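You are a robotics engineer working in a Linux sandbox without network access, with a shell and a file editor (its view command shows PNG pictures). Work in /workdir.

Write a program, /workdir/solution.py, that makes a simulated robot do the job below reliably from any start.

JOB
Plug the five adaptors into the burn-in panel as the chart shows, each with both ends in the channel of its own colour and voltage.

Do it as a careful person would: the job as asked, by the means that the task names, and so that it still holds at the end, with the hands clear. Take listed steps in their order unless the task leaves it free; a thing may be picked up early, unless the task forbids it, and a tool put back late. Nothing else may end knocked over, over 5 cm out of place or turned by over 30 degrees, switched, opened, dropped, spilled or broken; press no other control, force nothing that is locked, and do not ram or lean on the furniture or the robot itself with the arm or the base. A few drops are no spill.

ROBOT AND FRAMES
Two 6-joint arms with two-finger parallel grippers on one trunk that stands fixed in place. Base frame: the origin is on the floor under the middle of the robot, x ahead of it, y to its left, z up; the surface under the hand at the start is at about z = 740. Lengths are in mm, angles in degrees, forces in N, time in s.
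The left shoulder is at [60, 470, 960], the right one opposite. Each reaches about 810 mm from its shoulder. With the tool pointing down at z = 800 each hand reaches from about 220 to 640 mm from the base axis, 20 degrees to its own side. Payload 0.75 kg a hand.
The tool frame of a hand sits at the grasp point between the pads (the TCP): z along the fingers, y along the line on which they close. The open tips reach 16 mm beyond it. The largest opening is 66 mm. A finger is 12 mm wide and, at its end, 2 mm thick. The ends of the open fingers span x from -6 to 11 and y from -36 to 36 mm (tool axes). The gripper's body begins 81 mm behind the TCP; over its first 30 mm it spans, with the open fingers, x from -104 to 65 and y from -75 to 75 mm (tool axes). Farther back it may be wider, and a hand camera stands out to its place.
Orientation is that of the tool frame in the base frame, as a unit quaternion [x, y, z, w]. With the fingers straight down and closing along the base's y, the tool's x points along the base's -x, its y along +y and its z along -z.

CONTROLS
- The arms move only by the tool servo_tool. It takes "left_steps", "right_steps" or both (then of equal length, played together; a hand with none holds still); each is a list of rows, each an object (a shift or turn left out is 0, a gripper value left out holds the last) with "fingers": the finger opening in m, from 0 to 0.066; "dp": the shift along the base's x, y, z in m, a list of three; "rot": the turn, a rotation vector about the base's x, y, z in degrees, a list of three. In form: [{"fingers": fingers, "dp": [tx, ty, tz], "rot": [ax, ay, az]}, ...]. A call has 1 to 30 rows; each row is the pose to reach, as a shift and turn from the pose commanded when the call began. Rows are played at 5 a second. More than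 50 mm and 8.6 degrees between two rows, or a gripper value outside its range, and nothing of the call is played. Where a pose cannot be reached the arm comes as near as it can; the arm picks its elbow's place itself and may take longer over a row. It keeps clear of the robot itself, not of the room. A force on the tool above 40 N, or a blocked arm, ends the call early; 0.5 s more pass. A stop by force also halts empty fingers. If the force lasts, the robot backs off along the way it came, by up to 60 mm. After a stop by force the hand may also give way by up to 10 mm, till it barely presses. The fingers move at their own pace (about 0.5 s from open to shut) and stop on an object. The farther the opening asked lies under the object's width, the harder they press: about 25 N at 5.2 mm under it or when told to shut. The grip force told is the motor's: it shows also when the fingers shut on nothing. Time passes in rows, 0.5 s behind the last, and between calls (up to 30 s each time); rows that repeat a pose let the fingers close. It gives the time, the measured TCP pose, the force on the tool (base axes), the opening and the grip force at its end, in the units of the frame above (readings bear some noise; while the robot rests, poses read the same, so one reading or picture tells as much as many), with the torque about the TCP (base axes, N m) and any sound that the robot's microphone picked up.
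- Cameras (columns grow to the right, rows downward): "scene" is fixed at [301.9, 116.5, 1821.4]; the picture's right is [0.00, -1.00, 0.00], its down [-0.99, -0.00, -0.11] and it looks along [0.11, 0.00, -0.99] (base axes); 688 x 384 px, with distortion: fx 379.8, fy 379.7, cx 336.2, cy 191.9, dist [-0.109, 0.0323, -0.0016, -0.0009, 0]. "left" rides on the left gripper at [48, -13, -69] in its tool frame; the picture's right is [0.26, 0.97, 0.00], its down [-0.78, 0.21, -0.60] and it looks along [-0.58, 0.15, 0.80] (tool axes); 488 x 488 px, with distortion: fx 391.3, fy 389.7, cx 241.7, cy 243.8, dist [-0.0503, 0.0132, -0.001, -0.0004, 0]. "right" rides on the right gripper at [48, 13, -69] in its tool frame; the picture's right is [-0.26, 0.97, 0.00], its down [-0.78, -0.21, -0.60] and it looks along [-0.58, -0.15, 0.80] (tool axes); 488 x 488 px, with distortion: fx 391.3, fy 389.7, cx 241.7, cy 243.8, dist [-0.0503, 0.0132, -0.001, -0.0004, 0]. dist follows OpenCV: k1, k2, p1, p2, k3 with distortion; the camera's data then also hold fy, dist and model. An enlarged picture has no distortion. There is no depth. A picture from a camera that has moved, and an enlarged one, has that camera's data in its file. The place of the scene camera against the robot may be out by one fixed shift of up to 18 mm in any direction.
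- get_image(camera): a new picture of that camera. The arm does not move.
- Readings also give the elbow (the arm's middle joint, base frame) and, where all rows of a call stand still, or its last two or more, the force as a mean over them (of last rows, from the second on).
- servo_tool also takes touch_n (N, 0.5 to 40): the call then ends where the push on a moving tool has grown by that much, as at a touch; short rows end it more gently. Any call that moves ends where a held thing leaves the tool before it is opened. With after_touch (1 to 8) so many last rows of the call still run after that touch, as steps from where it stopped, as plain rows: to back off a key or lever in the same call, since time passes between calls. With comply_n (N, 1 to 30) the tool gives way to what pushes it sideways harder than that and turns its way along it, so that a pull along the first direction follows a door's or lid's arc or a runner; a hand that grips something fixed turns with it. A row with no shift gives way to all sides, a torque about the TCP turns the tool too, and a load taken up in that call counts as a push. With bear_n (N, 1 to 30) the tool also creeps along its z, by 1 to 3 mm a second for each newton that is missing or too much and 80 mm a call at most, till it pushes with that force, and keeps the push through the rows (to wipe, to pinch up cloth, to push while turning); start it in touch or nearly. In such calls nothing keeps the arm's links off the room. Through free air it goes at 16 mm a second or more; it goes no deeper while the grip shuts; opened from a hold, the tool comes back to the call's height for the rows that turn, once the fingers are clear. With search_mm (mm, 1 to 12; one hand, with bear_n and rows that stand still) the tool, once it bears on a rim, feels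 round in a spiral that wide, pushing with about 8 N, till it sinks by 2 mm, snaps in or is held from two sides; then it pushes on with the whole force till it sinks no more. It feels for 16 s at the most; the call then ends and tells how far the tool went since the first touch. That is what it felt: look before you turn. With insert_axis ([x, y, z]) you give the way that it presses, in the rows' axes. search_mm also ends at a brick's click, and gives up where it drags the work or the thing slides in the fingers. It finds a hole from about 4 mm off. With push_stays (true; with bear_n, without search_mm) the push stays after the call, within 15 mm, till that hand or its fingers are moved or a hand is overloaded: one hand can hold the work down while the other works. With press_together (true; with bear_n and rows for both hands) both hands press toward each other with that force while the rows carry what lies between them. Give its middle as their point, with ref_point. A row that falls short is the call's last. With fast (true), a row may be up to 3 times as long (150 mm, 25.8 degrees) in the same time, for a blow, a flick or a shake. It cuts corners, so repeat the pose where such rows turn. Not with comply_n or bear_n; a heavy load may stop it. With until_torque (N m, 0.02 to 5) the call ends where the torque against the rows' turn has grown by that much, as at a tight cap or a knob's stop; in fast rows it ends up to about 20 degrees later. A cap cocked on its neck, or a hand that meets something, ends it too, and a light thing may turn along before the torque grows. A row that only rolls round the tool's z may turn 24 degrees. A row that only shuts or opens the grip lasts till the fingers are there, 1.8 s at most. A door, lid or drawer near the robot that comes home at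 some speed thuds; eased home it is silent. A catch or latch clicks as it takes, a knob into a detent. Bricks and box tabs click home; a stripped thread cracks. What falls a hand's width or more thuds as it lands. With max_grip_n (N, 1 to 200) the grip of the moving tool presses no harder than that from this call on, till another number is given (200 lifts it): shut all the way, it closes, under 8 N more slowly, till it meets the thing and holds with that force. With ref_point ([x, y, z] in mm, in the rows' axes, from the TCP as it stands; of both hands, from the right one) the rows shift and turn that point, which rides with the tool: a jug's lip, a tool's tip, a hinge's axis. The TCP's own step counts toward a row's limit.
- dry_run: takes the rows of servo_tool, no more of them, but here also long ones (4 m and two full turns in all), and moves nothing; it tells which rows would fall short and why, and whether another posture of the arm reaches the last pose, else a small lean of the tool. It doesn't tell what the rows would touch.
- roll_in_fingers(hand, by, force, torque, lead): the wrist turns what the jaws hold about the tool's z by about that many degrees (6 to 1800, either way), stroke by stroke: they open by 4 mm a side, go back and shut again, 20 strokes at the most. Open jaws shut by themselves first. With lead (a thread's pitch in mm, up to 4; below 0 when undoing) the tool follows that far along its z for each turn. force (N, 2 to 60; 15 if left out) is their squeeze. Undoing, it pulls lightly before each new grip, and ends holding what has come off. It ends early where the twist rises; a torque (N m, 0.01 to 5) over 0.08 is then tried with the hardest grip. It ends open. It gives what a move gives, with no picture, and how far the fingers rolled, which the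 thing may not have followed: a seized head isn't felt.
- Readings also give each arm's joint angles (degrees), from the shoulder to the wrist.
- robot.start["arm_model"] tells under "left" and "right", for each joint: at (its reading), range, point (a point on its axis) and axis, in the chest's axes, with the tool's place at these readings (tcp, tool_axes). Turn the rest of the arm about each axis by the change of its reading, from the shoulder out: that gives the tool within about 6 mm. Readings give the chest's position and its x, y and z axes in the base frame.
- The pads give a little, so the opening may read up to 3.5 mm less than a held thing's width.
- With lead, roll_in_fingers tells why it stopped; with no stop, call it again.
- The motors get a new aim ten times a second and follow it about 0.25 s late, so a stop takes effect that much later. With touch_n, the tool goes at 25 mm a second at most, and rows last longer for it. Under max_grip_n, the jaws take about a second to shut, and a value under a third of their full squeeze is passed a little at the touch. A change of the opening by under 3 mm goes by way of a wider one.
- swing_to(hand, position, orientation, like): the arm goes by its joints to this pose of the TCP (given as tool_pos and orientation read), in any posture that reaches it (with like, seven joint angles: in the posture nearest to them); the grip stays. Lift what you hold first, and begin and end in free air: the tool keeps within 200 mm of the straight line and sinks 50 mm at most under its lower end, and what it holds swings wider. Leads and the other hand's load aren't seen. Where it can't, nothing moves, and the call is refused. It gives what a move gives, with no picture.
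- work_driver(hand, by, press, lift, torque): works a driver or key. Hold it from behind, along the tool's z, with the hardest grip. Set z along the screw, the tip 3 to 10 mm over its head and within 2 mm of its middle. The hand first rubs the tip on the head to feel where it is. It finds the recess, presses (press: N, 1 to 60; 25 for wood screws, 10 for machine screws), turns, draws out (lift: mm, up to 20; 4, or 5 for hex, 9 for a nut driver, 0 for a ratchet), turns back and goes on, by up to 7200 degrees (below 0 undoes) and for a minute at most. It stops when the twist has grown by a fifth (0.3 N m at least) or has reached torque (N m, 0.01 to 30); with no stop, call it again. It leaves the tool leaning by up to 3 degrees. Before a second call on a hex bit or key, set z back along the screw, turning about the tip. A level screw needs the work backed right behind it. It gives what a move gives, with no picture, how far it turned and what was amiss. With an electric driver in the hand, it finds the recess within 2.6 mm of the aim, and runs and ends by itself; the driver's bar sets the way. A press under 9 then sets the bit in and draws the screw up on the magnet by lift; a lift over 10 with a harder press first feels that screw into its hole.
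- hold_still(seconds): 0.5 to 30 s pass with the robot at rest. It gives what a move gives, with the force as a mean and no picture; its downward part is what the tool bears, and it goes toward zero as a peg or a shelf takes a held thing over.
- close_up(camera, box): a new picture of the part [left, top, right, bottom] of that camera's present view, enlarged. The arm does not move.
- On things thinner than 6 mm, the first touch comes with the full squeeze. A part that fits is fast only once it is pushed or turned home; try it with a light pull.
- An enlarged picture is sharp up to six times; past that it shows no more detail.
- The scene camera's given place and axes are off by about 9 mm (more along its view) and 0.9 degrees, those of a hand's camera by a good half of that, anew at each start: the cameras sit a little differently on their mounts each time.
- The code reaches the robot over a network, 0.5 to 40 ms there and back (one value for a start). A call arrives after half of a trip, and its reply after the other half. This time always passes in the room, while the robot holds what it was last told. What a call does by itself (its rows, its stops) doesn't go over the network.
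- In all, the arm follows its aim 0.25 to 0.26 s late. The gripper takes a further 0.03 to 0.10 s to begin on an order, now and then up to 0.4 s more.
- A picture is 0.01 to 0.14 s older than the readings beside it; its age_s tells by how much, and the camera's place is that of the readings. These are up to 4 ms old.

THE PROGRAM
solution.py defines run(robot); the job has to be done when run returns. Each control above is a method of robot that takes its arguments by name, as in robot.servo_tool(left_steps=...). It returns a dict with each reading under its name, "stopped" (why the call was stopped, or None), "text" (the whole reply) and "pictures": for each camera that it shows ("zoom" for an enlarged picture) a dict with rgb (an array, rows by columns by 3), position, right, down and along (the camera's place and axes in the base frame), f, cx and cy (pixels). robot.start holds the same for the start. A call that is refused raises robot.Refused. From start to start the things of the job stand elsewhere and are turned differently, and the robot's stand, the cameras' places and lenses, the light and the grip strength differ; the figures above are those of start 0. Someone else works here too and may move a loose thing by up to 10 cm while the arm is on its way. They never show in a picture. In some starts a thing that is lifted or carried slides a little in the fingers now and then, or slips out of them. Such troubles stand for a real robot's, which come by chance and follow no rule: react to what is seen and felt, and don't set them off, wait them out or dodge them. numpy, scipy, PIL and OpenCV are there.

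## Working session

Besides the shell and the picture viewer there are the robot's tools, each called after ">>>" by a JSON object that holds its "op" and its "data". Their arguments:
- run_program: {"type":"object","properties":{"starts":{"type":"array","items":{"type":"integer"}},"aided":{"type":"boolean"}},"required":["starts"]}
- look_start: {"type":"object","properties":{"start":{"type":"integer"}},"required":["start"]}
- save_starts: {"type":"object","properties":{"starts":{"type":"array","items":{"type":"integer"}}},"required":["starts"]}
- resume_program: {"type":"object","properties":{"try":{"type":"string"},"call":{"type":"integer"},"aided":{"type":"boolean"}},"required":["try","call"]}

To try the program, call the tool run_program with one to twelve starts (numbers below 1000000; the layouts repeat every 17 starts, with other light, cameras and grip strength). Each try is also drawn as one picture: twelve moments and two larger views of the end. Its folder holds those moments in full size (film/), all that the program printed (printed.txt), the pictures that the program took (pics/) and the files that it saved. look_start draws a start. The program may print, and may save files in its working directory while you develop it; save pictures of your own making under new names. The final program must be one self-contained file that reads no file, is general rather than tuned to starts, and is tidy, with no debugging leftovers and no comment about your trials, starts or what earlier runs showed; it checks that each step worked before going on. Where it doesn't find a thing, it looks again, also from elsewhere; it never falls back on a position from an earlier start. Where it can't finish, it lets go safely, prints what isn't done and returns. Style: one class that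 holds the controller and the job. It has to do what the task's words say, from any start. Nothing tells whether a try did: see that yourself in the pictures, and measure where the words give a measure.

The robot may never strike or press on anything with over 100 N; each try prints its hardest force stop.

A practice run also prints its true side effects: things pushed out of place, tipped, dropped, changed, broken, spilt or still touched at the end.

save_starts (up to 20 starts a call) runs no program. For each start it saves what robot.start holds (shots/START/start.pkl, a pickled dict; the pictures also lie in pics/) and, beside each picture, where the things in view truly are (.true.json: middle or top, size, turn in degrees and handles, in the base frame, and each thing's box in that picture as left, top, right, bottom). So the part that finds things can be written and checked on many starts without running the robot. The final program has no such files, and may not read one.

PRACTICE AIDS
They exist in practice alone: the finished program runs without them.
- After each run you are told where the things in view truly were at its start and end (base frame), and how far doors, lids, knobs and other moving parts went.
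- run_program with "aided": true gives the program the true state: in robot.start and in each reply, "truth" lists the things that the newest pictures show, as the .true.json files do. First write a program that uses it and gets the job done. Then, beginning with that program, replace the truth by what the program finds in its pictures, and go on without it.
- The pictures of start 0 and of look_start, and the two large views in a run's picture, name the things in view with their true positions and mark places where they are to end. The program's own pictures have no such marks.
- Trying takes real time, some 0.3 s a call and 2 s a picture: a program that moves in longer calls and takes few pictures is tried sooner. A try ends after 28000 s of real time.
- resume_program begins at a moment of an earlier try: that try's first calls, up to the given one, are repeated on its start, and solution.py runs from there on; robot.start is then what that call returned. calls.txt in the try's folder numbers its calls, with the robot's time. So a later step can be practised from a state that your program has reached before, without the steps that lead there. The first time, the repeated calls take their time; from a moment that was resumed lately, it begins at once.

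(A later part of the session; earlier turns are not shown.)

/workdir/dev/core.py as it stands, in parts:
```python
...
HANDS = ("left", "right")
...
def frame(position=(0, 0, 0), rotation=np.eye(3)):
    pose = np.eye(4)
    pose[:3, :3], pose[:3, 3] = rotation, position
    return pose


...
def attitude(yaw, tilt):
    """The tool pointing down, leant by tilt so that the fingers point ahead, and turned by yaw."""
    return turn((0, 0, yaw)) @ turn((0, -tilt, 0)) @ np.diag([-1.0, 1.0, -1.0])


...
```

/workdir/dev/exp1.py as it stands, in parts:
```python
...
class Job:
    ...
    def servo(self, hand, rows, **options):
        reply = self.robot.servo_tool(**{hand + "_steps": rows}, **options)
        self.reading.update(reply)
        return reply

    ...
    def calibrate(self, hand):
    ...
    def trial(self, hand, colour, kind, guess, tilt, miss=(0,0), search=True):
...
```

```bash
cd /workdir; cat dev/exp1.py; cat dev/ls.py
```

```text
import pickle
class Job:
    def __init__(self, robot):
        self.robot, self.reading = robot, dict(robot.start)
        self.model = {hand: self.arm_model(hand) for hand in HANDS}
        self.slack = {hand: np.zeros(6) for hand in HANDS}
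        self.mount, self.offset, self.skew, self.grey, self.log = {}, {}, {}, {}, []

    def arm_model(self, hand):
        told, chest = self.reading["arm_model"][hand], np.array(self.reading["chest position"], float)
        axes = np.array(told["axis"], float)[JOINTS]
        tool = frame(told["tcp"] + chest, Rotation.from_matrix(np.array(told["tool_axes"]).T).as_matrix())
        return SimpleNamespace(at=np.radians(told["at"])[JOINTS], limits=np.radians(told["range"])[JOINTS], tool=tool,
                               points=np.array(told["point"])[JOINTS] + chest, axes=axes / norm(axes, axis=1)[:, None])

    def forward(self, hand, joints):
        arm, pose, axes, points = self.model[hand], np.eye(4), [], []
        for axis, point, angle in zip(arm.axes, arm.points, joints - arm.at):
            axes.append(pose[:3, :3] @ axis)
            points.append(carry(pose, point))
            rotation = turn(np.degrees(angle) * axis)
            pose = pose @ frame(point - rotation @ point, rotation)
        pose = pose @ arm.tool
        return pose, np.vstack([np.cross(axes, pose[:3, 3] - points).T, np.transpose(axes)])

    def inverse(self, hand, tool, joints):
        weight = np.array([1, 1, 1, 200, 200, 200.0])
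        for _ in range(60):
            pose, jacobian = self.forward(hand, joints)
            error = weight * np.r_[tool[:3, 3] - pose[:3, 3], np.radians(turn_of(tool @ inv(pose)))]
            if norm(error) < 0.01:
                break
            jacobian = jacobian * weight[:, None]
            change = np.linalg.solve(jacobian.T @ jacobian + 10 * np.eye(6), jacobian.T @ error)
            joints = joints + change * min(1, 0.3 / abs(change).max())
        return joints, norm(error)

    def tool(self, hand):
        return frame(self.reading[hand + "_tool_pos"], Rotation.from_quat(self.reading[hand + "_orientation"]).as_matrix())

    def joints(self, hand):
        return self.inverse(hand, self.tool(hand), np.radians(self.reading[hand + "_joint angles"])[JOINTS])[0]

    def opening(self, hand):
        return self.reading[hand + "_gripper_width"]

    def pose(self, hand):
        return frame(self.offset[hand]) @ self.tool(hand) @ frame(TIPS, self.skew[hand])

    def tool_for(self, hand, pose):
        return frame(-self.offset[hand]) @ pose @ inv(frame(TIPS, self.skew[hand]))

    def anchor(self, hand, camera):
        true, read = camera @ inv(self.mount[hand]), self.tool(hand) @ frame(TIPS)
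        self.offset[hand], self.skew[hand] = true[:3, 3] - read[:3, 3], read[:3, :3].T @ true[:3, :3]

    def servo(self, hand, rows, **options):
        reply = self.robot.servo_tool(**{hand + "_steps": rows}, **options)
        self.reading.update(reply)
        return reply

    def move(self, hand, pose, fingers=None, pace=25.0, hold=0, **options):
        joints = self.joints(hand)
        error = self.inverse(hand, self.tool_for(hand, pose), joints)[0] - joints
        moving = abs(error) > np.radians([0.02, 0.03, 0.03, 0.1, 0.1, 0.15])
        aim = joints + np.where(moving, error + np.sign(error) * STICK_BAND, self.slack[hand] / 2)
        start, end = self.forward(hand, joints + self.slack[hand])[0], self.forward(hand, aim)[0]
        shift, rotation = end[:3, 3] - start[:3, 3], turn_of(end @ inv(start))
        count = int(min(28, max(1, np.ceil(norm(shift) / pace), np.ceil(norm(rotation) / 5))))
        rows = [{"dp": (shift * min(i, count) / count / 1000).tolist(), "rot": (rotation * min(i, count) / count).tolist()} for i in range(1, count + 1 + hold)]
        if fingers is not None:
            rows[0]["fingers"] = fingers / 1000
        reply = self.servo(hand, rows, **options)
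        self.slack[hand] = np.clip(aim - self.joints(hand), -STICK_BAND, STICK_BAND)
        return reply

    def settle(self, hand, pose, tolerance=0.7, tries=8, **options):
        for i in range(tries):
            reply = self.move(hand, pose, **options)
            if reply["stopped"] or (abs(self.pose(hand)[:3, 3] - pose[:3, 3]) < tolerance).all():
                break
        print('  settle',hand,i+1,np.round(self.pose(hand)[:3, 3] - pose[:3, 3],1),np.round(turn_of(self.pose(hand)@inv(pose)),1),reply['stopped'])
        return reply

    def grip(self, hand, opening, **options):
        return self.servo(hand, [{"fingers": opening / 1000}] * 3, **options)

    def calibrate(self, hand):
        view = make_view(self.robot.start["pictures"][hand])
        rated = inv(self.tool(hand) @ frame(TIPS)) @ view.read
        view.hidden = cover(view, [(inv(rated), solid) for solid in finger_solids(OPEN, 70)], 20)
        fit = find_panel(view)
        self.grey[hand] = panel_grey(view, fit.camera)
        balance(view, self.grey[hand])
        def mounted(x):
            return frame(x[:3]) @ rated @ frame(rotation=turn(x[3:]))
        fingers = fit_solids(view, lambda x: inv(mounted(x)), finger_solids(OPEN), likeness(view, "black"),
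                             [4, 4, 4, 0.3, 0.3, 0.3], (45, 35, 25, 18, 12, 8, 5, 3, 2), corners_used=4)
        self.mount[hand] = mounted(fingers.x)
        self.anchor(hand, fit.camera)
        print('cal',hand,fit.count,fit.share,fingers.x,fingers.share,self.offset[hand])

    def look(self, hand, doubt=(5, 2), held=None, tag=''):
        pic=self.robot.get_image(camera=hand)["pictures"][hand]
        view = make_view(pic)
        to_hand = inv(self.mount[hand])
        view.hidden = cover(view, [(to_hand, solid) for solid in finger_solids(self.opening(hand), 70)]+([(to_hand@held[0],SOLIDS[held[1]])] if held else []), 5)
        before=self.pose(hand)
        fit = match_panel(view, self.pose(hand) @ self.mount[hand], *doubt)
        if fit.count >= 25 and fit.share > 0.6:
            self.anchor(hand, fit.camera)
            grey = panel_grey(view, fit.camera)
            self.grey[hand] = self.grey[hand] if grey is None else grey
        view.camera = self.pose(hand) @ self.mount[hand]
        balance(view, self.grey[hand])
        print('  look',hand,tag,fit.count,round(fit.share,2),np.round(self.pose(hand)[:3,3],1),'d',np.round(self.pose(hand)[:3,3]-before[:3,3],1),np.round(turn_of(self.pose(hand)@inv(before)),1),'w',self.opening(hand),self.reading[hand+'_contact_force'])
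        self.log.append(dict(tag=tag,hand=hand,pic=pic,camera=view.camera,mount=self.mount[hand],opening=self.opening(hand),grey=self.grey[hand],held=held,poses={h:self.pose(h) for h in HANDS},openings={h:self.opening(h) for h in HANDS}))
        return view

    def zoom(self, view, hand, point, size, tag=''):
        uv=pixels(view,inv(view.camera),point); half=max(41,size*view.lens[0,0]/norm(view.camera[:3,3]-point)/2)
        uv=np.clip(uv,half,487-half)
        pic=self.robot.close_up(camera=hand,box=[int(a) for a in np.r_[uv-half,uv+half]])["pictures"]["zoom"]
        self.log.append(dict(self.log[-1],pic=pic,tag=tag+'z'))

    def find(self, view, colour, kind):
        like=likeness(view,colour); hidden=view.hidden|cover(view,[(inv(view.camera),PANEL_SOLID)],1); out=[]
        for sc,x,y,yaw in plug_candidates(view,like,hidden,kind)[:3]:
            px=view.lens[0,0]/norm(view.camera[:3,3]-[x,y,0])
            f=fit_solids(view,lambda d:inv(view.camera)@lying(kind,x+d[0],y+d[1],yaw+d[2]),[SOLIDS[kind]],like,[5,5,10],(2+3*px,2+px,2),hidden)
            out.append((sc+f.share,sc,f.share,x+f.x[0],y+f.x[1],yaw+f.x[2]))
        print('  find',colour,kind,np.round(max(out),2))
        return lying(kind,*max(out)[3:])

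    def watch(self, hand, point):
        s=1 if hand=='right' else -1
        self.move(hand, frame(point+[-110,-s*170,45],attitude(s*62,35)))

    def trial(self, hand, colour, kind, guess, tilt, miss=(0,0), search=True):
        other=HANDS[hand=='left']; sh=SHAPES[kind]; print('TRIAL',hand,colour,kind,miss,search)
        hold=frame((-sh.grip_back,0,-sh.grip_down),attitude(0,tilt))
        self.move(hand,frame((guess[0]-560,guess[1]-130,110),attitude(0,10)),OPEN)
        P=self.find(self.look(hand),colour,kind)
        self.settle(hand,frame((0,0,35))@P@hold,2,fingers=2*sh.half_width+18)
        P=self.find(self.look(hand,tag='above'),colour,kind)
        self.settle(hand,frame((0,0,12))@P@hold,1.2)
        self.settle(hand,P@hold,1.2)
        self.look(hand,(2,1),tag='around')
        self.grip(hand,0)
        held=inv(self.pose(hand))@P; 
        print('  grip',self.opening(hand),self.reading[hand+'_finger_force'],(inv(held))[:3,3])
        self.look(hand,(2,1),(held,kind),tag='gripped')
        held=inv(frame((inv(held)[0,3],0,inv(held)[2,3]),attitude(0,-turn_of(inv(held)@frame(rotation=attitude(0,0)))[1])))
        self.move(hand,frame((0,0,60))@self.pose(hand))
        S=socket_pose(colour,kind)@frame((0,*miss))
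        self.move(hand,frame((-sh.pins-40,0,15))@S@inv(held))
        self.look(hand,held=(held,kind),tag='carried')
        self.watch(other,S[:3,3])
        for gap in (8,3):
            self.settle(hand,frame((-sh.pins-gap,0,0))@S@inv(held),[1.5,.5,.5])
            self.look(hand,(2,1),held=(held,kind),tag='before')
        self.zoom(self.look(other,tag='side'),other,S[:3,3]-[20,0,0],70,'side')
        def rep(r,tag): print('  ',tag,r['stopped'],np.round((inv(S)@self.pose(hand)@held)[:3,3],1),np.round(turn_of(self.pose(hand)@held),1),r[hand+'_contact_force'],self.opening(hand),[l for l in r['text'].split('\n') if not l.startswith(('left_','right_','chest','time','left j','right j'))])
        if search:
            rep(self.servo(hand,[{}]*3,bear_n=20,search_mm=4,insert_axis=[1,0,0]),'search')
        else:
            for x in np.arange(-sh.pins+2,8,4.):
                rep(self.move(hand,frame((x,0,0))@S@inv(held),pace=3),x)
        self.look(hand,(3,2),held=(held,kind),tag='in')
        self.zoom(self.look(other,tag='sidein'),other,S[:3,3]-[15,0,0],70,'sidein')
        self.grip(hand,2*sh.half_width+16)
        self.move(hand,frame((-25,0,50))@self.pose(hand))
        self.look(hand,tag='after')
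        self.zoom(self.look(other,tag='sideafter'),other,S[:3,3]-[15,0,0],70,'sideafter')

def run(robot):
    np.set_printoptions(suppress=True,precision=2,linewidth=200)
    j=Job(robot)
    try:
        for h in HANDS: j.calibrate(h)
        j.trial('left','black','mains',(473,62),25)
        j.trial('left','black','load',(479,11),30)
    finally:
        pickle.dump(j.log,open('log.pkl','wb'))
import sys,pickle,cv2,numpy as np,glob
d=sorted(glob.glob('/workdir/runs/'+sys.argv[1]+'*'))[-1]; size=int(sys.argv[2]); cols=int(sys.argv[3]); tags=sys.argv[4:]
L=pickle.load(open(d+'/log.pkl','rb')); ims=[]
for i,e in enumerate(L):
    if tags and e['tag'] not in tags and str(i) not in tags: continue
    im=cv2.resize(cv2.rotate(e['pic']['rgb'][:,:,::-1],cv2.ROTATE_180),(size,size),interpolation=cv2.INTER_AREA if size<488 else cv2.INTER_CUBIC)
    cv2.putText(im,f"{i} {e['hand'][0]} {e['tag']}",(3,14),0,.5,(255,0,255),1); ims.append(im)
while len(ims)%cols: ims.append(ims[0]*0)
cv2.imwrite('/workdir/v/a.png',np.vstack([np.hstack(ims[i:i+cols]) for i in range(0,len(ims),cols)]))
```

```bash
cd /workdir/dev; python ls.py 008 320 4; cat ../runs/008_start5/printed.txt | cut -c1-260 | head -40; cat ../runs/008_start5/calls.txt | cut -c1-150 | tail -30
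```

```text
cal left 232 1.0 [-3.31 -0.21  1.75 -0.1  -0.21 -0.05] 0.9067796610169492 [-541.6  -126.34 -741.03]
cal right 256 1.0 [-0.19  3.5  -3.85  0.21  0.5   0.42] 1.0 [-540.19 -131.65 -738.09]
TRIAL left black mains (0, 0) True
  look left  165 1.0 [-90.8 -59.8  97.1] d [ 1.   2.  -0.4] [0.5 0.2 1.2] w 66.0 [-4.9, 6.2, 0.4]
  find black mains [  1.5    0.78   0.71 -74.74 -67.46   2.62]
  settle left 2 [1.2 0.  0.5] [ 0.  -0.5 -0.3] None
  look left above 80 1.0 [-72.7 -64.5  42.2] d [ 1.8  3.  -1.4] [0.6 0.1 1. ] w 50.3 [-0.3, 1.2, 1.4]
  find black mains [  1.51   0.74   0.77 -74.92 -67.65   2.57]
  settle left 1 [ 0.2 -0.4  0.5] [-0.   0.1  0.1] None
  settle left 1 [-0.7  0.5 -0.4] [-0.1  0.1 -0. ] None
  look left around 72 0.99 [-77.6 -66.4   8.1] d [-0.9  0.8  0.5] [-0.2 -0.1 -0.4] w 50.3 [0.3, 0.0, 1.8]
  grip 30.9 33.1 [-23.46   1.32  -4.85]
  look left gripped 38 1.0 [-77.  -66.    7.7] d [0.4 0.4 0.5] [-0.1  0.2 -0.5] w 30.9 [1.2, -1.9, 4.8]
  look left carried 53 1.0 [-78.7  26.2  71.3] d [ 0.1 -0.9 -0.7] [-0.  -0.3  1.1] w 30.9 [3.5, -3.8, -3.3]
  settle left 8 [-0.5  1.6 -0.8] [0.4 0.1 0.3] None
  look left before 46 1.0 [-48.   31.4  48.3] d [-0.1 -0.2  0.1] [-0.2  0.  -0.3] w 30.9 [0.0, 0.0, -2.2]
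  settle left 7 [ 1.1 -0.   0.3] [-0.1 -0.4  0.1] None
  look left before 43 1.0 [-41.3  29.9  49. ] d [ 0.1 -0.1 -0.2] [-0.1  0.1  0.1] w 30.9 [2.3, -1.2, -2.0]
  look right side 247 0.58 [-112.  -143.3  110.2] d [0. 0. 0.] [-0.  0.  0.] w 66.1 [-0.4, 0.5, 1.3]
   search None [-12.4  -4.8   3.2] [ 0.4  1.6 -0.2] [-13.8, 3.0, 4.6] 30.9 ['the left tool went since the first touch: [2.0, 0.5, 1.0]']
  look left in 48 0.98 [-36.5  24.7  53.1] d [-0.6 -0.6  0.3] [-0.2  0.  -0.2] w 30.9 [-13.8, 3.0, 4.6]
  look right sidein 228 0.54 [-111.8 -144.1  108.1] d [0. 0. 0.] [-0.  0.  0.] w 66.1 [-1.2, -0.5, 0.8]
  look left after 147 1.0 [-42.   32.2 104.9] d [-0.5 -0.4 -1.1] [ 0.2 -0.3  0.2] w 47.6 [4.4, -3.9, -2.2]
  look right sideafter 376 0.88 [-111.9 -143.4  106.3] d [-0.1  0.8 -1.5] [ 0.9  0.1 -0.3] w 66.1 [-0.4, -0.9, 0.9]
TRIAL left black load (0, 0) True
  look left  131 0.99 [-69.9 -66.9 108.3] d [ 0.  -1.8  0.9] [-0.1  0.2 -0.6] w 65.9 [-5.7, 6.8, 0.2]
Traceback (most recent call last):
  File "solution.py", line 612, in run
    j.trial('left','black','load',(479,11),30)
    ~~~~~~~^^^^^^^^^^^^^^^^^^^^^^^^^^^^^^^^^^^
  File "solution.py", line 573, in trial
    P=self.find(self.look(hand),colour,kind)
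  File "solution.py", line 562, in find
    print('  find',colour,kind,np.round(max(out),2))
                                        ~~~^^^^^
ValueError: max() iterable argument is empty
15 17.4 s servo_tool
16 18.1 s servo_tool
17 18.9 s servo_tool
18 19.8 s servo_tool
19 20.5 s servo_tool
20 21.2 s servo_tool
21 22.0 s servo_tool
22 22.9 s servo_tool
23 22.9 s get_image
24 23.8 s servo_tool
25 24.5 s servo_tool
26 25.3 s servo_tool
27 26.0 s servo_tool
28 26.7 s servo_tool
29 27.6 s servo_tool
30 28.4 s servo_tool
31 28.4 s get_image
32 28.5 s get_image
33 28.7 s close_up
34 46.4 s servo_tool
35 46.5 s get_image
36 46.5 s get_image
37 46.7 s close_up
38 48.0 s servo_tool
39 49.2 s servo_tool
40 49.2 s get_image
41 49.3 s get_image
42 49.5 s close_up
43 51.0 s servo_tool
44 51.0 s get_image
```

View /workdir/v/a.png

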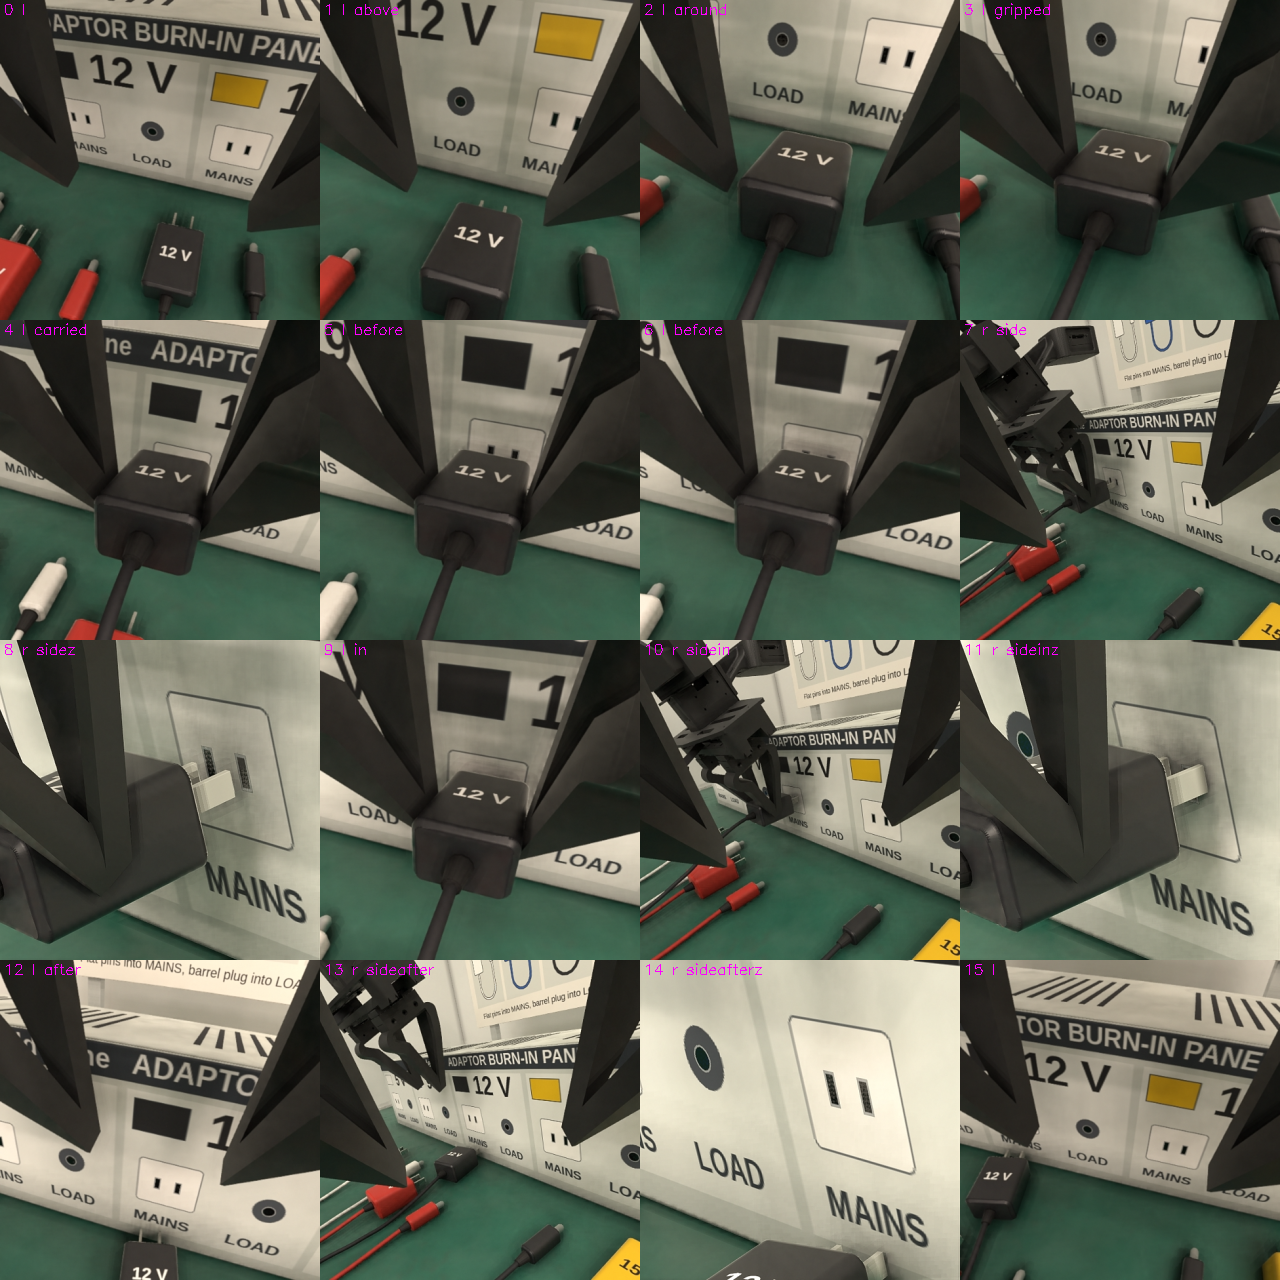

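```bash
cd /workdir/dev; python - <<'E'
s=open('exp1.py').read()
s=s.replace("frame((guess[0]-560,guess[1]-130,110),attitude(0,10))","frame((guess[0]-580,guess[1]-130,100),attitude(0,5))")
s=s.replace("""        j.trial('left','black','mains',(473,62),25)
        j.trial('left','black','load',(479,11),30)""","""        j.trial('left','black','mains',(473,62),25,search=False)
        j.trial('left','black','load',(479,11),30,search=False)""")
s=s.replace("for x in np.arange(-sh.pins+2,8,4.):","for x in list(np.arange(-sh.pins+1,8,3.)):")
open('exp1.py','w').write(s)
E
cat core.py exp1.py > ../solution.py
```

```text
(no output)
```

>>> {"op": "run_program", "data": {"starts": [5]}}

```text
start 5: the program ran to its end; ended at 83 s after 111 calls; force stops 1, the hardest at 40 N; side effects: none; picture: runs/009_start5/film.png
truly, at the start (base frame, mm): adaptor lead middle [327.0, 214.0, 743.0]; mains adaptor middle [454.0, 261.0, 752.0], turned -82.0 degrees; barrel plug middle [465.0, 210.0, 746.0], turned -82.0 degrees; adaptor lead middle [348.0, 389.0, 743.0]; mains adaptor middle [469.0, 447.0, 752.0], turned -76.0 degrees; barrel plug middle [485.0, 397.0, 746.0], turned -76.0 degrees; adaptor lead middle [342.0, 30.0, 743.0]; mains adaptor middle [473.0, 62.0, 752.0], turned -88.0 degrees; barrel plug middle [479.0, 11.0, 746.0], turned -88.0 degrees; adaptor lead middle [353.0, -69.0, 743.0]; mains adaptor middle [486.0, -52.0, 752.0], turned -94.0 degrees; barrel plug middle [486.0, -104.0, 746.0], turned -94.0 degrees; adaptor lead middle [300.0, 133.0, 743.0]; mains adaptor middle [431.0, 164.0, 752.0], turned -88.0 degrees; barrel plug middle [436.0, 112.0, 746.0], turned -88.0 degrees
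truly, at the end (base frame, mm): adaptor lead middle [327.0, 214.0, 743.0]; mains adaptor middle [454.0, 261.0, 752.0], turned -82.0 degrees; barrel plug middle [465.0, 210.0, 746.0], turned -82.0 degrees; adaptor lead middle [348.0, 389.0, 743.0]; mains adaptor middle [469.0, 447.0, 752.0], turned -76.0 degrees; barrel plug middle [485.0, 397.0, 746.0], turned -76.0 degrees; adaptor lead middle [363.0, 87.0, 744.0]; mains adaptor middle [509.0, 154.0, 752.0], turned -78.0 degrees; barrel plug middle [479.0, 11.0, 746.0], turned -91.0 degrees; adaptor lead middle [353.0, -69.0, 743.0]; mains adaptor middle [486.0, -52.0, 752.0], turned -94.0 degrees; barrel plug middle [486.0, -104.0, 746.0], turned -94.0 degrees; adaptor lead middle [300.0, 133.0, 743.0]; mains adaptor middle [431.0, 164.0, 752.0], turned -88.0 degrees; barrel plug middle [436.0, 112.0, 746.0], turned -88.0 degrees; bus bar middle [422.0, -375.0, 755.0], turned -90.0 degrees
 look left  129 1.0 [-83.2 -68.1  99. ] d [ 0.1 -1.9  1.5] [-0.2  0.3 -0.6] w 65.5 [-4.4, 6.2, -0.2]
  find black load [   1.63    0.8     0.83  -65.39 -118.84   -0.62]
  settle left 8 [-16.2  48.5  58.7] [ 0.3 18.   0. ] None
  look left above 76 1.0 [-81.4 -70.8  97.1] d [ 0.1 -0.4 -0.3] [0.2 0.2 0.2] w 30.8 [1.7, -2.2, 1.2]
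  find black load [   1.69    0.79    0.9   -65.33 -118.79   -0.33]
  settle left 8 [-16.8  48.   80.7] [ 0.3 18.2 -0.2] None
  settle left 8 [-17.1  47.9  92. ] [ 0.5 18.2 -0.2] None
  look left around 76 1.0 [-82.5 -70.8  95.8] d [-0.1  0.1  0.1] [ 0.1 -0.   0.1] w 30.8 [-0.5, -0.3, 1.0]
  grip 0.0 26.0 [-31.45  48.49  91.03]
  look left gripped 33 0.94 [-83.5 -70.5  97.5] d [ 0.1 -0.3  0.2] [-0.1  0.1 -0. ] w 0.0 [-5.1, 6.1, 0.3]
  look left carried 130 0.98 [-84.7 -28.7 146.7] d [-0.8  0.3  0.2] [-0.3 -0.2 -0.3] w 0.0 [5.9, -6.0, -0.3]
  settle left 8 [-0.4 -1.1 -1.2] [-0.1 -0.1  0.1] None
  look left before 199 0.99 [-51.5 -31.9 143.2] d [ 0.3 -0.7 -0.5] [-0.1  0.1 -0.1] w 0.0 [2.6, -1.4, -1.5]
  settle left 2 [-0.3 -0.1 -0.2] [ 0.3  0.2 -0.1] None
  look left before 204 1.0 [-46.9 -30.2 144.7] d [-0.2 -0.1  0.1] [ 0.  -0.1 -0. ] w 0.0 [-6.3, 5.2, 0.0]
  look right side 458 0.97 [-108.2 -196.1  108.4] d [ 0.4  0.5 -0.1] [0.  0.1 0.1] w 66.1 [2.7, 3.4, -1.4]
   -11.0 None [-9.8 -1.5  0.5] [-0.3  0.1  0.1] [-6.2, 6.7, -2.0] 0.0 ['stops so far: 1, the hardest at 40 N']
   -8.0 None [-7.6  0.1  0.3] [0.2 0.3 0. ] [-6.2, 5.9, 0.0] 0.0 ['stops so far: 1, the hardest at 40 N']
   -5.0 None [-1.8 -2.9 -0.1] [-0.4 -0.4  0. ] [-0.8, 0.2, 1.3] 0.0 ['stops so far: 1, the hardest at 40 N']
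   -2.0 None [-2.7  1.7 -1.7] [0.4 0.3 0. ] [-7.1, 5.7, -1.7] 0.0 ['stops so far: 1, the hardest at 40 N']
   1.0 None [-0.3  1.  -2.6] [ 0.1  0.4 -0. ] [-7.2, 6.2, -0.6] 0.0 ['stops so far: 1, the hardest at 40 N']
   4.0 None [ 4.6  0.2 -1.5] [ 0.1 -0.1 -0.1] [-7.3, 6.2, -0.4] 0.0 ['stops so far: 1, the hardest at 40 N']
   7.0 None [ 5.9  1.  -0.8] [ 0.1  0.4 -0.1] [-8.4, 5.8, -0.2] 0.0 ['stops so far: 1, the hardest at 40 N']
  look left in 181 1.0 [-24.7 -29.4 144.5] d [ 0.2 -0.4  0.3] [-0.  -0.  -0.1] w 0.0 [-8.4, 5.8, -0.2]
  look right sidein 458 0.97 [-108.3 -196.5  109. ] d [-0.  -0.   0.1] [0.1 0.  0. ] w 66.1 [3.5, 2.0, -1.4]
  look left after 245 1.0 [-46.1 -26.7 192.4] d [-0.3  0.2 -0.3] [ 0.1 -0.  -0.1] w 28.8 [6.4, -5.2, -0.9]
  look right sideafter 458 0.97 [-108.3 -196.6  109.3] d [ 0.  -0.  -0.1] [-0.   0.1  0. ] w 66.1 [2.6, 2.6, -0.5]
```

```bash
cd /workdir/dev; python ls.py 009 400 3 6 7 8 9 10 11; sed -n 14,34p ../runs/009_start5/printed.txt | cut -c1-330
```

```text
  look left carried 54 1.0 [-74.7  22.4  71.2] d [ 0.4 -1.4 -1.2] [-0.  -0.6  1.1] w 30.7 [4.7, -4.3, -3.1]
  settle left 4 [ 0.6  0.4 -0.4] [ 0.1 -0.  -0.1] None
  look left before 48 1.0 [-45.3  30.   49.2] d [-0.2 -0.4  0.5] [-0.3  0.1 -0.1] w 30.7 [3.0, -3.5, -3.5]
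  settle left 2 [ 1.  -0.2  0.3] [-0.2 -0.1 -0.1] None
  look left before 44 1.0 [-39.6  29.8  49. ] d [ 0.1 -0.  -0.3] [ 0.   0.1 -0.1] w 30.7 [-3.6, 2.9, 0.6]
  look right side 264 0.62 [-110.4 -142.   109.8] d [ 0.1  0.6 -1.6] [ 0.8  0.1 -0.2] w 66.1 [0.2, 0.9, 0.8]
   -15.0 None [-15.6   0.5  -2. ] [-0.   0.1  0.1] [-6.2, 4.4, 0.7] 30.7 []
   -12.0 None [-15.2  -0.   -2.9] [0.1 0.6 0.5] [-9.5, 5.8, 2.1] 30.7 []
   -9.0 None [-15.1  -1.1  -4.2] [ 0.6  1.  -0.1] [-13.6, 6.6, 5.1] 30.7 []
   -6.0 None [-14.9  -3.7  -7.6] [ 0.7  1.  -0.6] [-18.9, 8.4, 5.6] 30.7 []
   -3.0 None [-14.9  -4.6  -8. ] [ 0.5  1.3 -0.6] [-25.1, 10.0, -0.8] 30.7 []
   0.0 None [-13.1  -4.9 -12.8] [ 1.   1.7 -0.6] [-34.8, 13.6, 3.2] 30.9 []
   3.0 stopped in row 6 (left hand): the force on the tool passed its limit at 40 N (the readings are from after the stop); the commanded pose is now the measured one [-12.8  -5.2 -14.3] [ 1.3  2.2 -0.9] [0.2, -0.5, 0.1] 30.8 ['stops so far: 1, the hardest at 40 N', 'stopped in row 6 (left hand): the force on the tool passed its
   6.0 None [-12.5  -5.4 -14. ] [ 1.2  2.1 -1. ] [-10.7, 2.0, -1.2] 30.8 ['stops so far: 1, the hardest at 40 N']
  look left in 51 0.89 [-35.1  24.3  36. ] d [-0.8 -0.7  0.2] [-0.2 -0.3 -0.1] w 30.8 [-10.7, 2.0, -1.2]
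  look right sidein 255 0.6 [-111.4 -143.4  107.7] d [0. 0. 0.] [-0.  0. -0.] w 66.1 [-1.9, -0.8, 0.2]
  look left after 118 0.98 [-46.   32.9  87.4] d [-0.2 -0.2 -0.7] [ 0.1 -0.1  0.1] w 48.0 [5.7, -4.4, -1.7]
  look right sideafter 356 0.83 [-111.3 -143.   107.9] d [-0.1  0.3 -0. ] [-0.1  0.1 -0. ] w 66.1 [-0.9, -1.1, -0.9]
TRIAL left black load (0, 0) False
  look left  129 1.0 [-83.2 -68.1  99. ] d [ 0.1 -1.9  1.5] [-0.2  0.3 -0.6] w 65.5 [-4.4, 6.2, -0.2]
  find black load [   1.63    0.8     0.83  -65.39 -118.84   -0.62]
```

View /workdir/v/a.png

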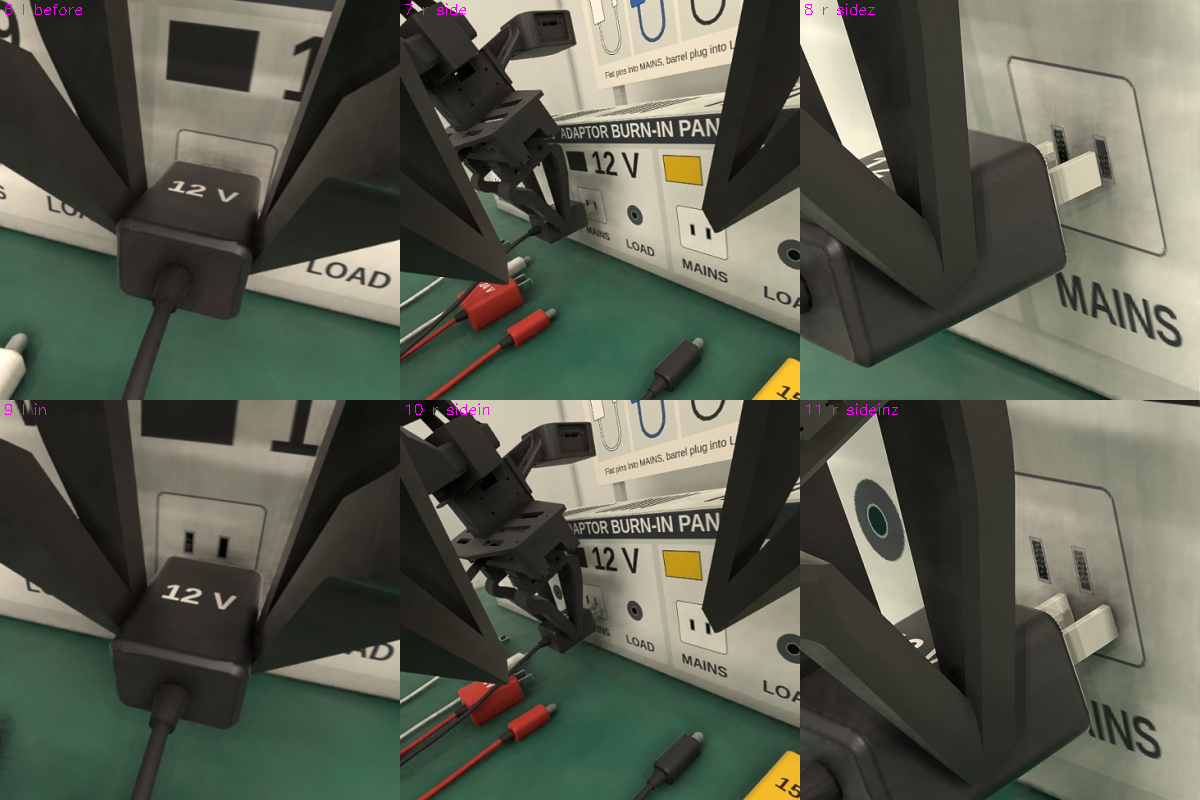

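```bash
cd /workdir; cat dev/ctl.py | head -120; ls runs/005_start3 runs/006_start5 runs/007_start5; cat dev/an2.py | head -60
```

```text
BAND=np.radians([.15,.65,.3,.25,.3,.25])
class Ctl(B):
    def __init__(s,robot):
        super().__init__(robot); s.kin={h:Kin(robot.start,h) for h in('left','right')}; s.slack={h:np.zeros(6) for h in s.kin}
    def q(s,h):
        return s.kin[h].ik(*s.pose(h),np.radians(np.array(s.last[h+'_joint angles'])[J6]))
    def step(s,h,p,R,**kw):
        k=s.kin[h]; q=s.q(h); e=k.ik(p,R,q)-q
        act=np.abs(e)>np.radians([.02,.03,.03,.1,.1,.15])
        want=np.where(act,np.sign(e)*BAND,s.slack[h]*.5); e=e*act
        pa,Ra,_=k.fk(q+s.slack[h]); pb,Rb,_=k.fk(q+e+want)
        o=s.rel(h,pb-pa,Rot.from_matrix(Rb@Ra.T).as_rotvec(degrees=True),**kw)
        q1=s.q(h); raw=q+e+want-q1; s.slack[h]=np.clip(raw,-BAND,BAND)
        return np.degrees(e),np.degrees(q1-q),np.degrees(raw)
runs/005_start3:
calls.txt
film
film.png
pics
printed.txt
rec.pkl
solution.py

runs/006_start5:
calls.txt
film
film.png
log.pkl
pics
printed.txt
rec.pkl
solution.py

runs/007_start5:
calls.txt
film
film.png
log.pkl
pics
printed.txt
rec.pkl
solution.py
from vis import *
import glob
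d=sorted(glob.glob('../runs/*_start5'))[-1]
out=[]
for q,r in enumerate(pickle.load(open(d+'/rec.pkl','rb'))):
    v=make_view(r['pictures']['right']); T=frame(r['left_tool_pos'],Rot.from_quat(r['left_orientation']).as_matrix())
    X,Z=np.meshgrid(np.arange(150,-150,-.5),np.arange(-240,60,.5))
    P=np.stack([X,0*X,Z] if q==0 else [0*X,X,Z],-1); im=(255*(sample(v.rgb,pixels(v,inv(v.read)@T,P)).clip(0,255)/255)**.6)[:,:,::-1].astype(np.uint8).copy()
    for a in range(0,600,100): cv2.line(im,(a,0),(a,600),(0,0,255) if a==300 else (255,100,0),1); cv2.line(im,(0,a+80),(600,a+80),(0,0,255) if a==400 else (255,100,0),1)
    out.append(im)
cv2.imwrite('../v/a.png',np.hstack(out))
```

```bash
cd /workdir/dev; python - <<'E'
s=open('exp1.py').read()
s=s[:s.index('def run(robot):')]
s=s.replace("""        self.reading.update(reply)
        return reply

    def move""","""        self.reading.update(reply)
        self.rec.append((hand,rows,options,{k:v for k,v in reply.items() if k!='pictures'},self.tag))
        return reply

    def move""").replace("self.log = {}, {}, {}, {}, []","self.log = {}, {}, {}, {}, []; self.rec=[]; self.tag=''")
open('exp1b.py','w').write(s)
open('exp2.py','w').write('''
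def run(robot):
    np.set_printoptions(suppress=True,precision=2,linewidth=200)
    j=Job(robot); rng=np.random.default_rng(0)
    try:
        for h in HANDS: j.calibrate(h)
        h='left'
        j.move(h,frame((-80,130,80),attitude(0,25)))
        def rel(d,n=1,hold=0,**o): j.servo(h,[{'dp':(np.array(d)*min(i+1,n)/n/1000).tolist()} for i in range(n+hold)],**o)
        j.tag='zero'
        for i in range(6): rel([0,0,0])
        j.tag='x.02'
        for i in range(12): rel([.02,0,0])
        j.tag='x.5'
        for i in range(30): rel([.5,0,0])
        j.tag='x-.5hold'
        for i in range(30): rel([-.5,0,0],1,5)
        j.tag='x.5touch'
        for i in range(24): rel([.5,0,0],touch_n=30)
        j.tag='x-.5fast'
        for i in range(24): rel([-.5,0,0],fast=True)
        j.tag='xslow'
        for i in range(8): rel([2,0,0],10)
        j.tag='rand'
        for i in range(40): j.servo(h,[{'dp':(rng.normal(0,.003,3)).tolist(),'rot':rng.normal(0,.7,3).tolist()}]*3)
    finally:
        pickle.dump((dict((k,v) for k,v in robot.start.items() if k!='pictures'),j.rec),open('rec.pkl','wb'))
''')
E
cat core.py exp1b.py exp2.py > ../solution.py
```

```text
(no output)
```

>>> {"op": "run_program", "data": {"starts": [5]}}

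```text
start 5: the program ran to its end; ended at 191 s after 175 calls; force stops 0; side effects: none; picture: runs/010_start5/film.png
truly, at the start (base frame, mm): adaptor lead middle [327.0, 214.0, 743.0]; mains adaptor middle [454.0, 261.0, 752.0], turned -82.0 degrees; barrel plug middle [465.0, 210.0, 746.0], turned -82.0 degrees; adaptor lead middle [348.0, 389.0, 743.0]; mains adaptor middle [469.0, 447.0, 752.0], turned -76.0 degrees; barrel plug middle [485.0, 397.0, 746.0], turned -76.0 degrees; adaptor lead middle [342.0, 30.0, 743.0]; mains adaptor middle [473.0, 62.0, 752.0], turned -88.0 degrees; barrel plug middle [479.0, 11.0, 746.0], turned -88.0 degrees; adaptor lead middle [353.0, -69.0, 743.0]; mains adaptor middle [486.0, -52.0, 752.0], turned -94.0 degrees; barrel plug middle [486.0, -104.0, 746.0], turned -94.0 degrees; adaptor lead middle [300.0, 133.0, 743.0]; mains adaptor middle [431.0, 164.0, 752.0], turned -88.0 degrees; barrel plug middle [436.0, 112.0, 746.0], turned -88.0 degrees
truly, at the end (base frame, mm): adaptor lead middle [327.0, 214.0, 743.0]; mains adaptor middle [454.0, 261.0, 752.0], turned -82.0 degrees; barrel plug middle [465.0, 210.0, 746.0], turned -82.0 degrees; adaptor lead middle [348.0, 389.0, 743.0]; mains adaptor middle [469.0, 447.0, 752.0], turned -76.0 degrees; barrel plug middle [485.0, 397.0, 746.0], turned -76.0 degrees; adaptor lead middle [342.0, 30.0, 743.0]; mains adaptor middle [473.0, 62.0, 752.0], turned -88.0 degrees; barrel plug middle [479.0, 11.0, 746.0], turned -88.0 degrees; adaptor lead middle [353.0, -69.0, 743.0]; mains adaptor middle [486.0, -52.0, 752.0], turned -94.0 degrees; barrel plug middle [486.0, -104.0, 746.0], turned -94.0 degrees; adaptor lead middle [300.0, 133.0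, 743.0]; mains adaptor middle [431.0, 164.0, 752.0], turned -88.0 degrees; barrel plug middle [436.0, 112.0, 746.0], turned -88.0 degrees
cal left 232 1.0 [-3.31 -0.21  1.75 -0.1  -0.21 -0.05] 0.9067796610169492 [-541.6  -126.34 -741.03]
cal right 256 1.0 [-0.19  3.5  -3.85  0.21  0.5   0.42] 1.0 [-540.19 -131.65 -738.09]
```

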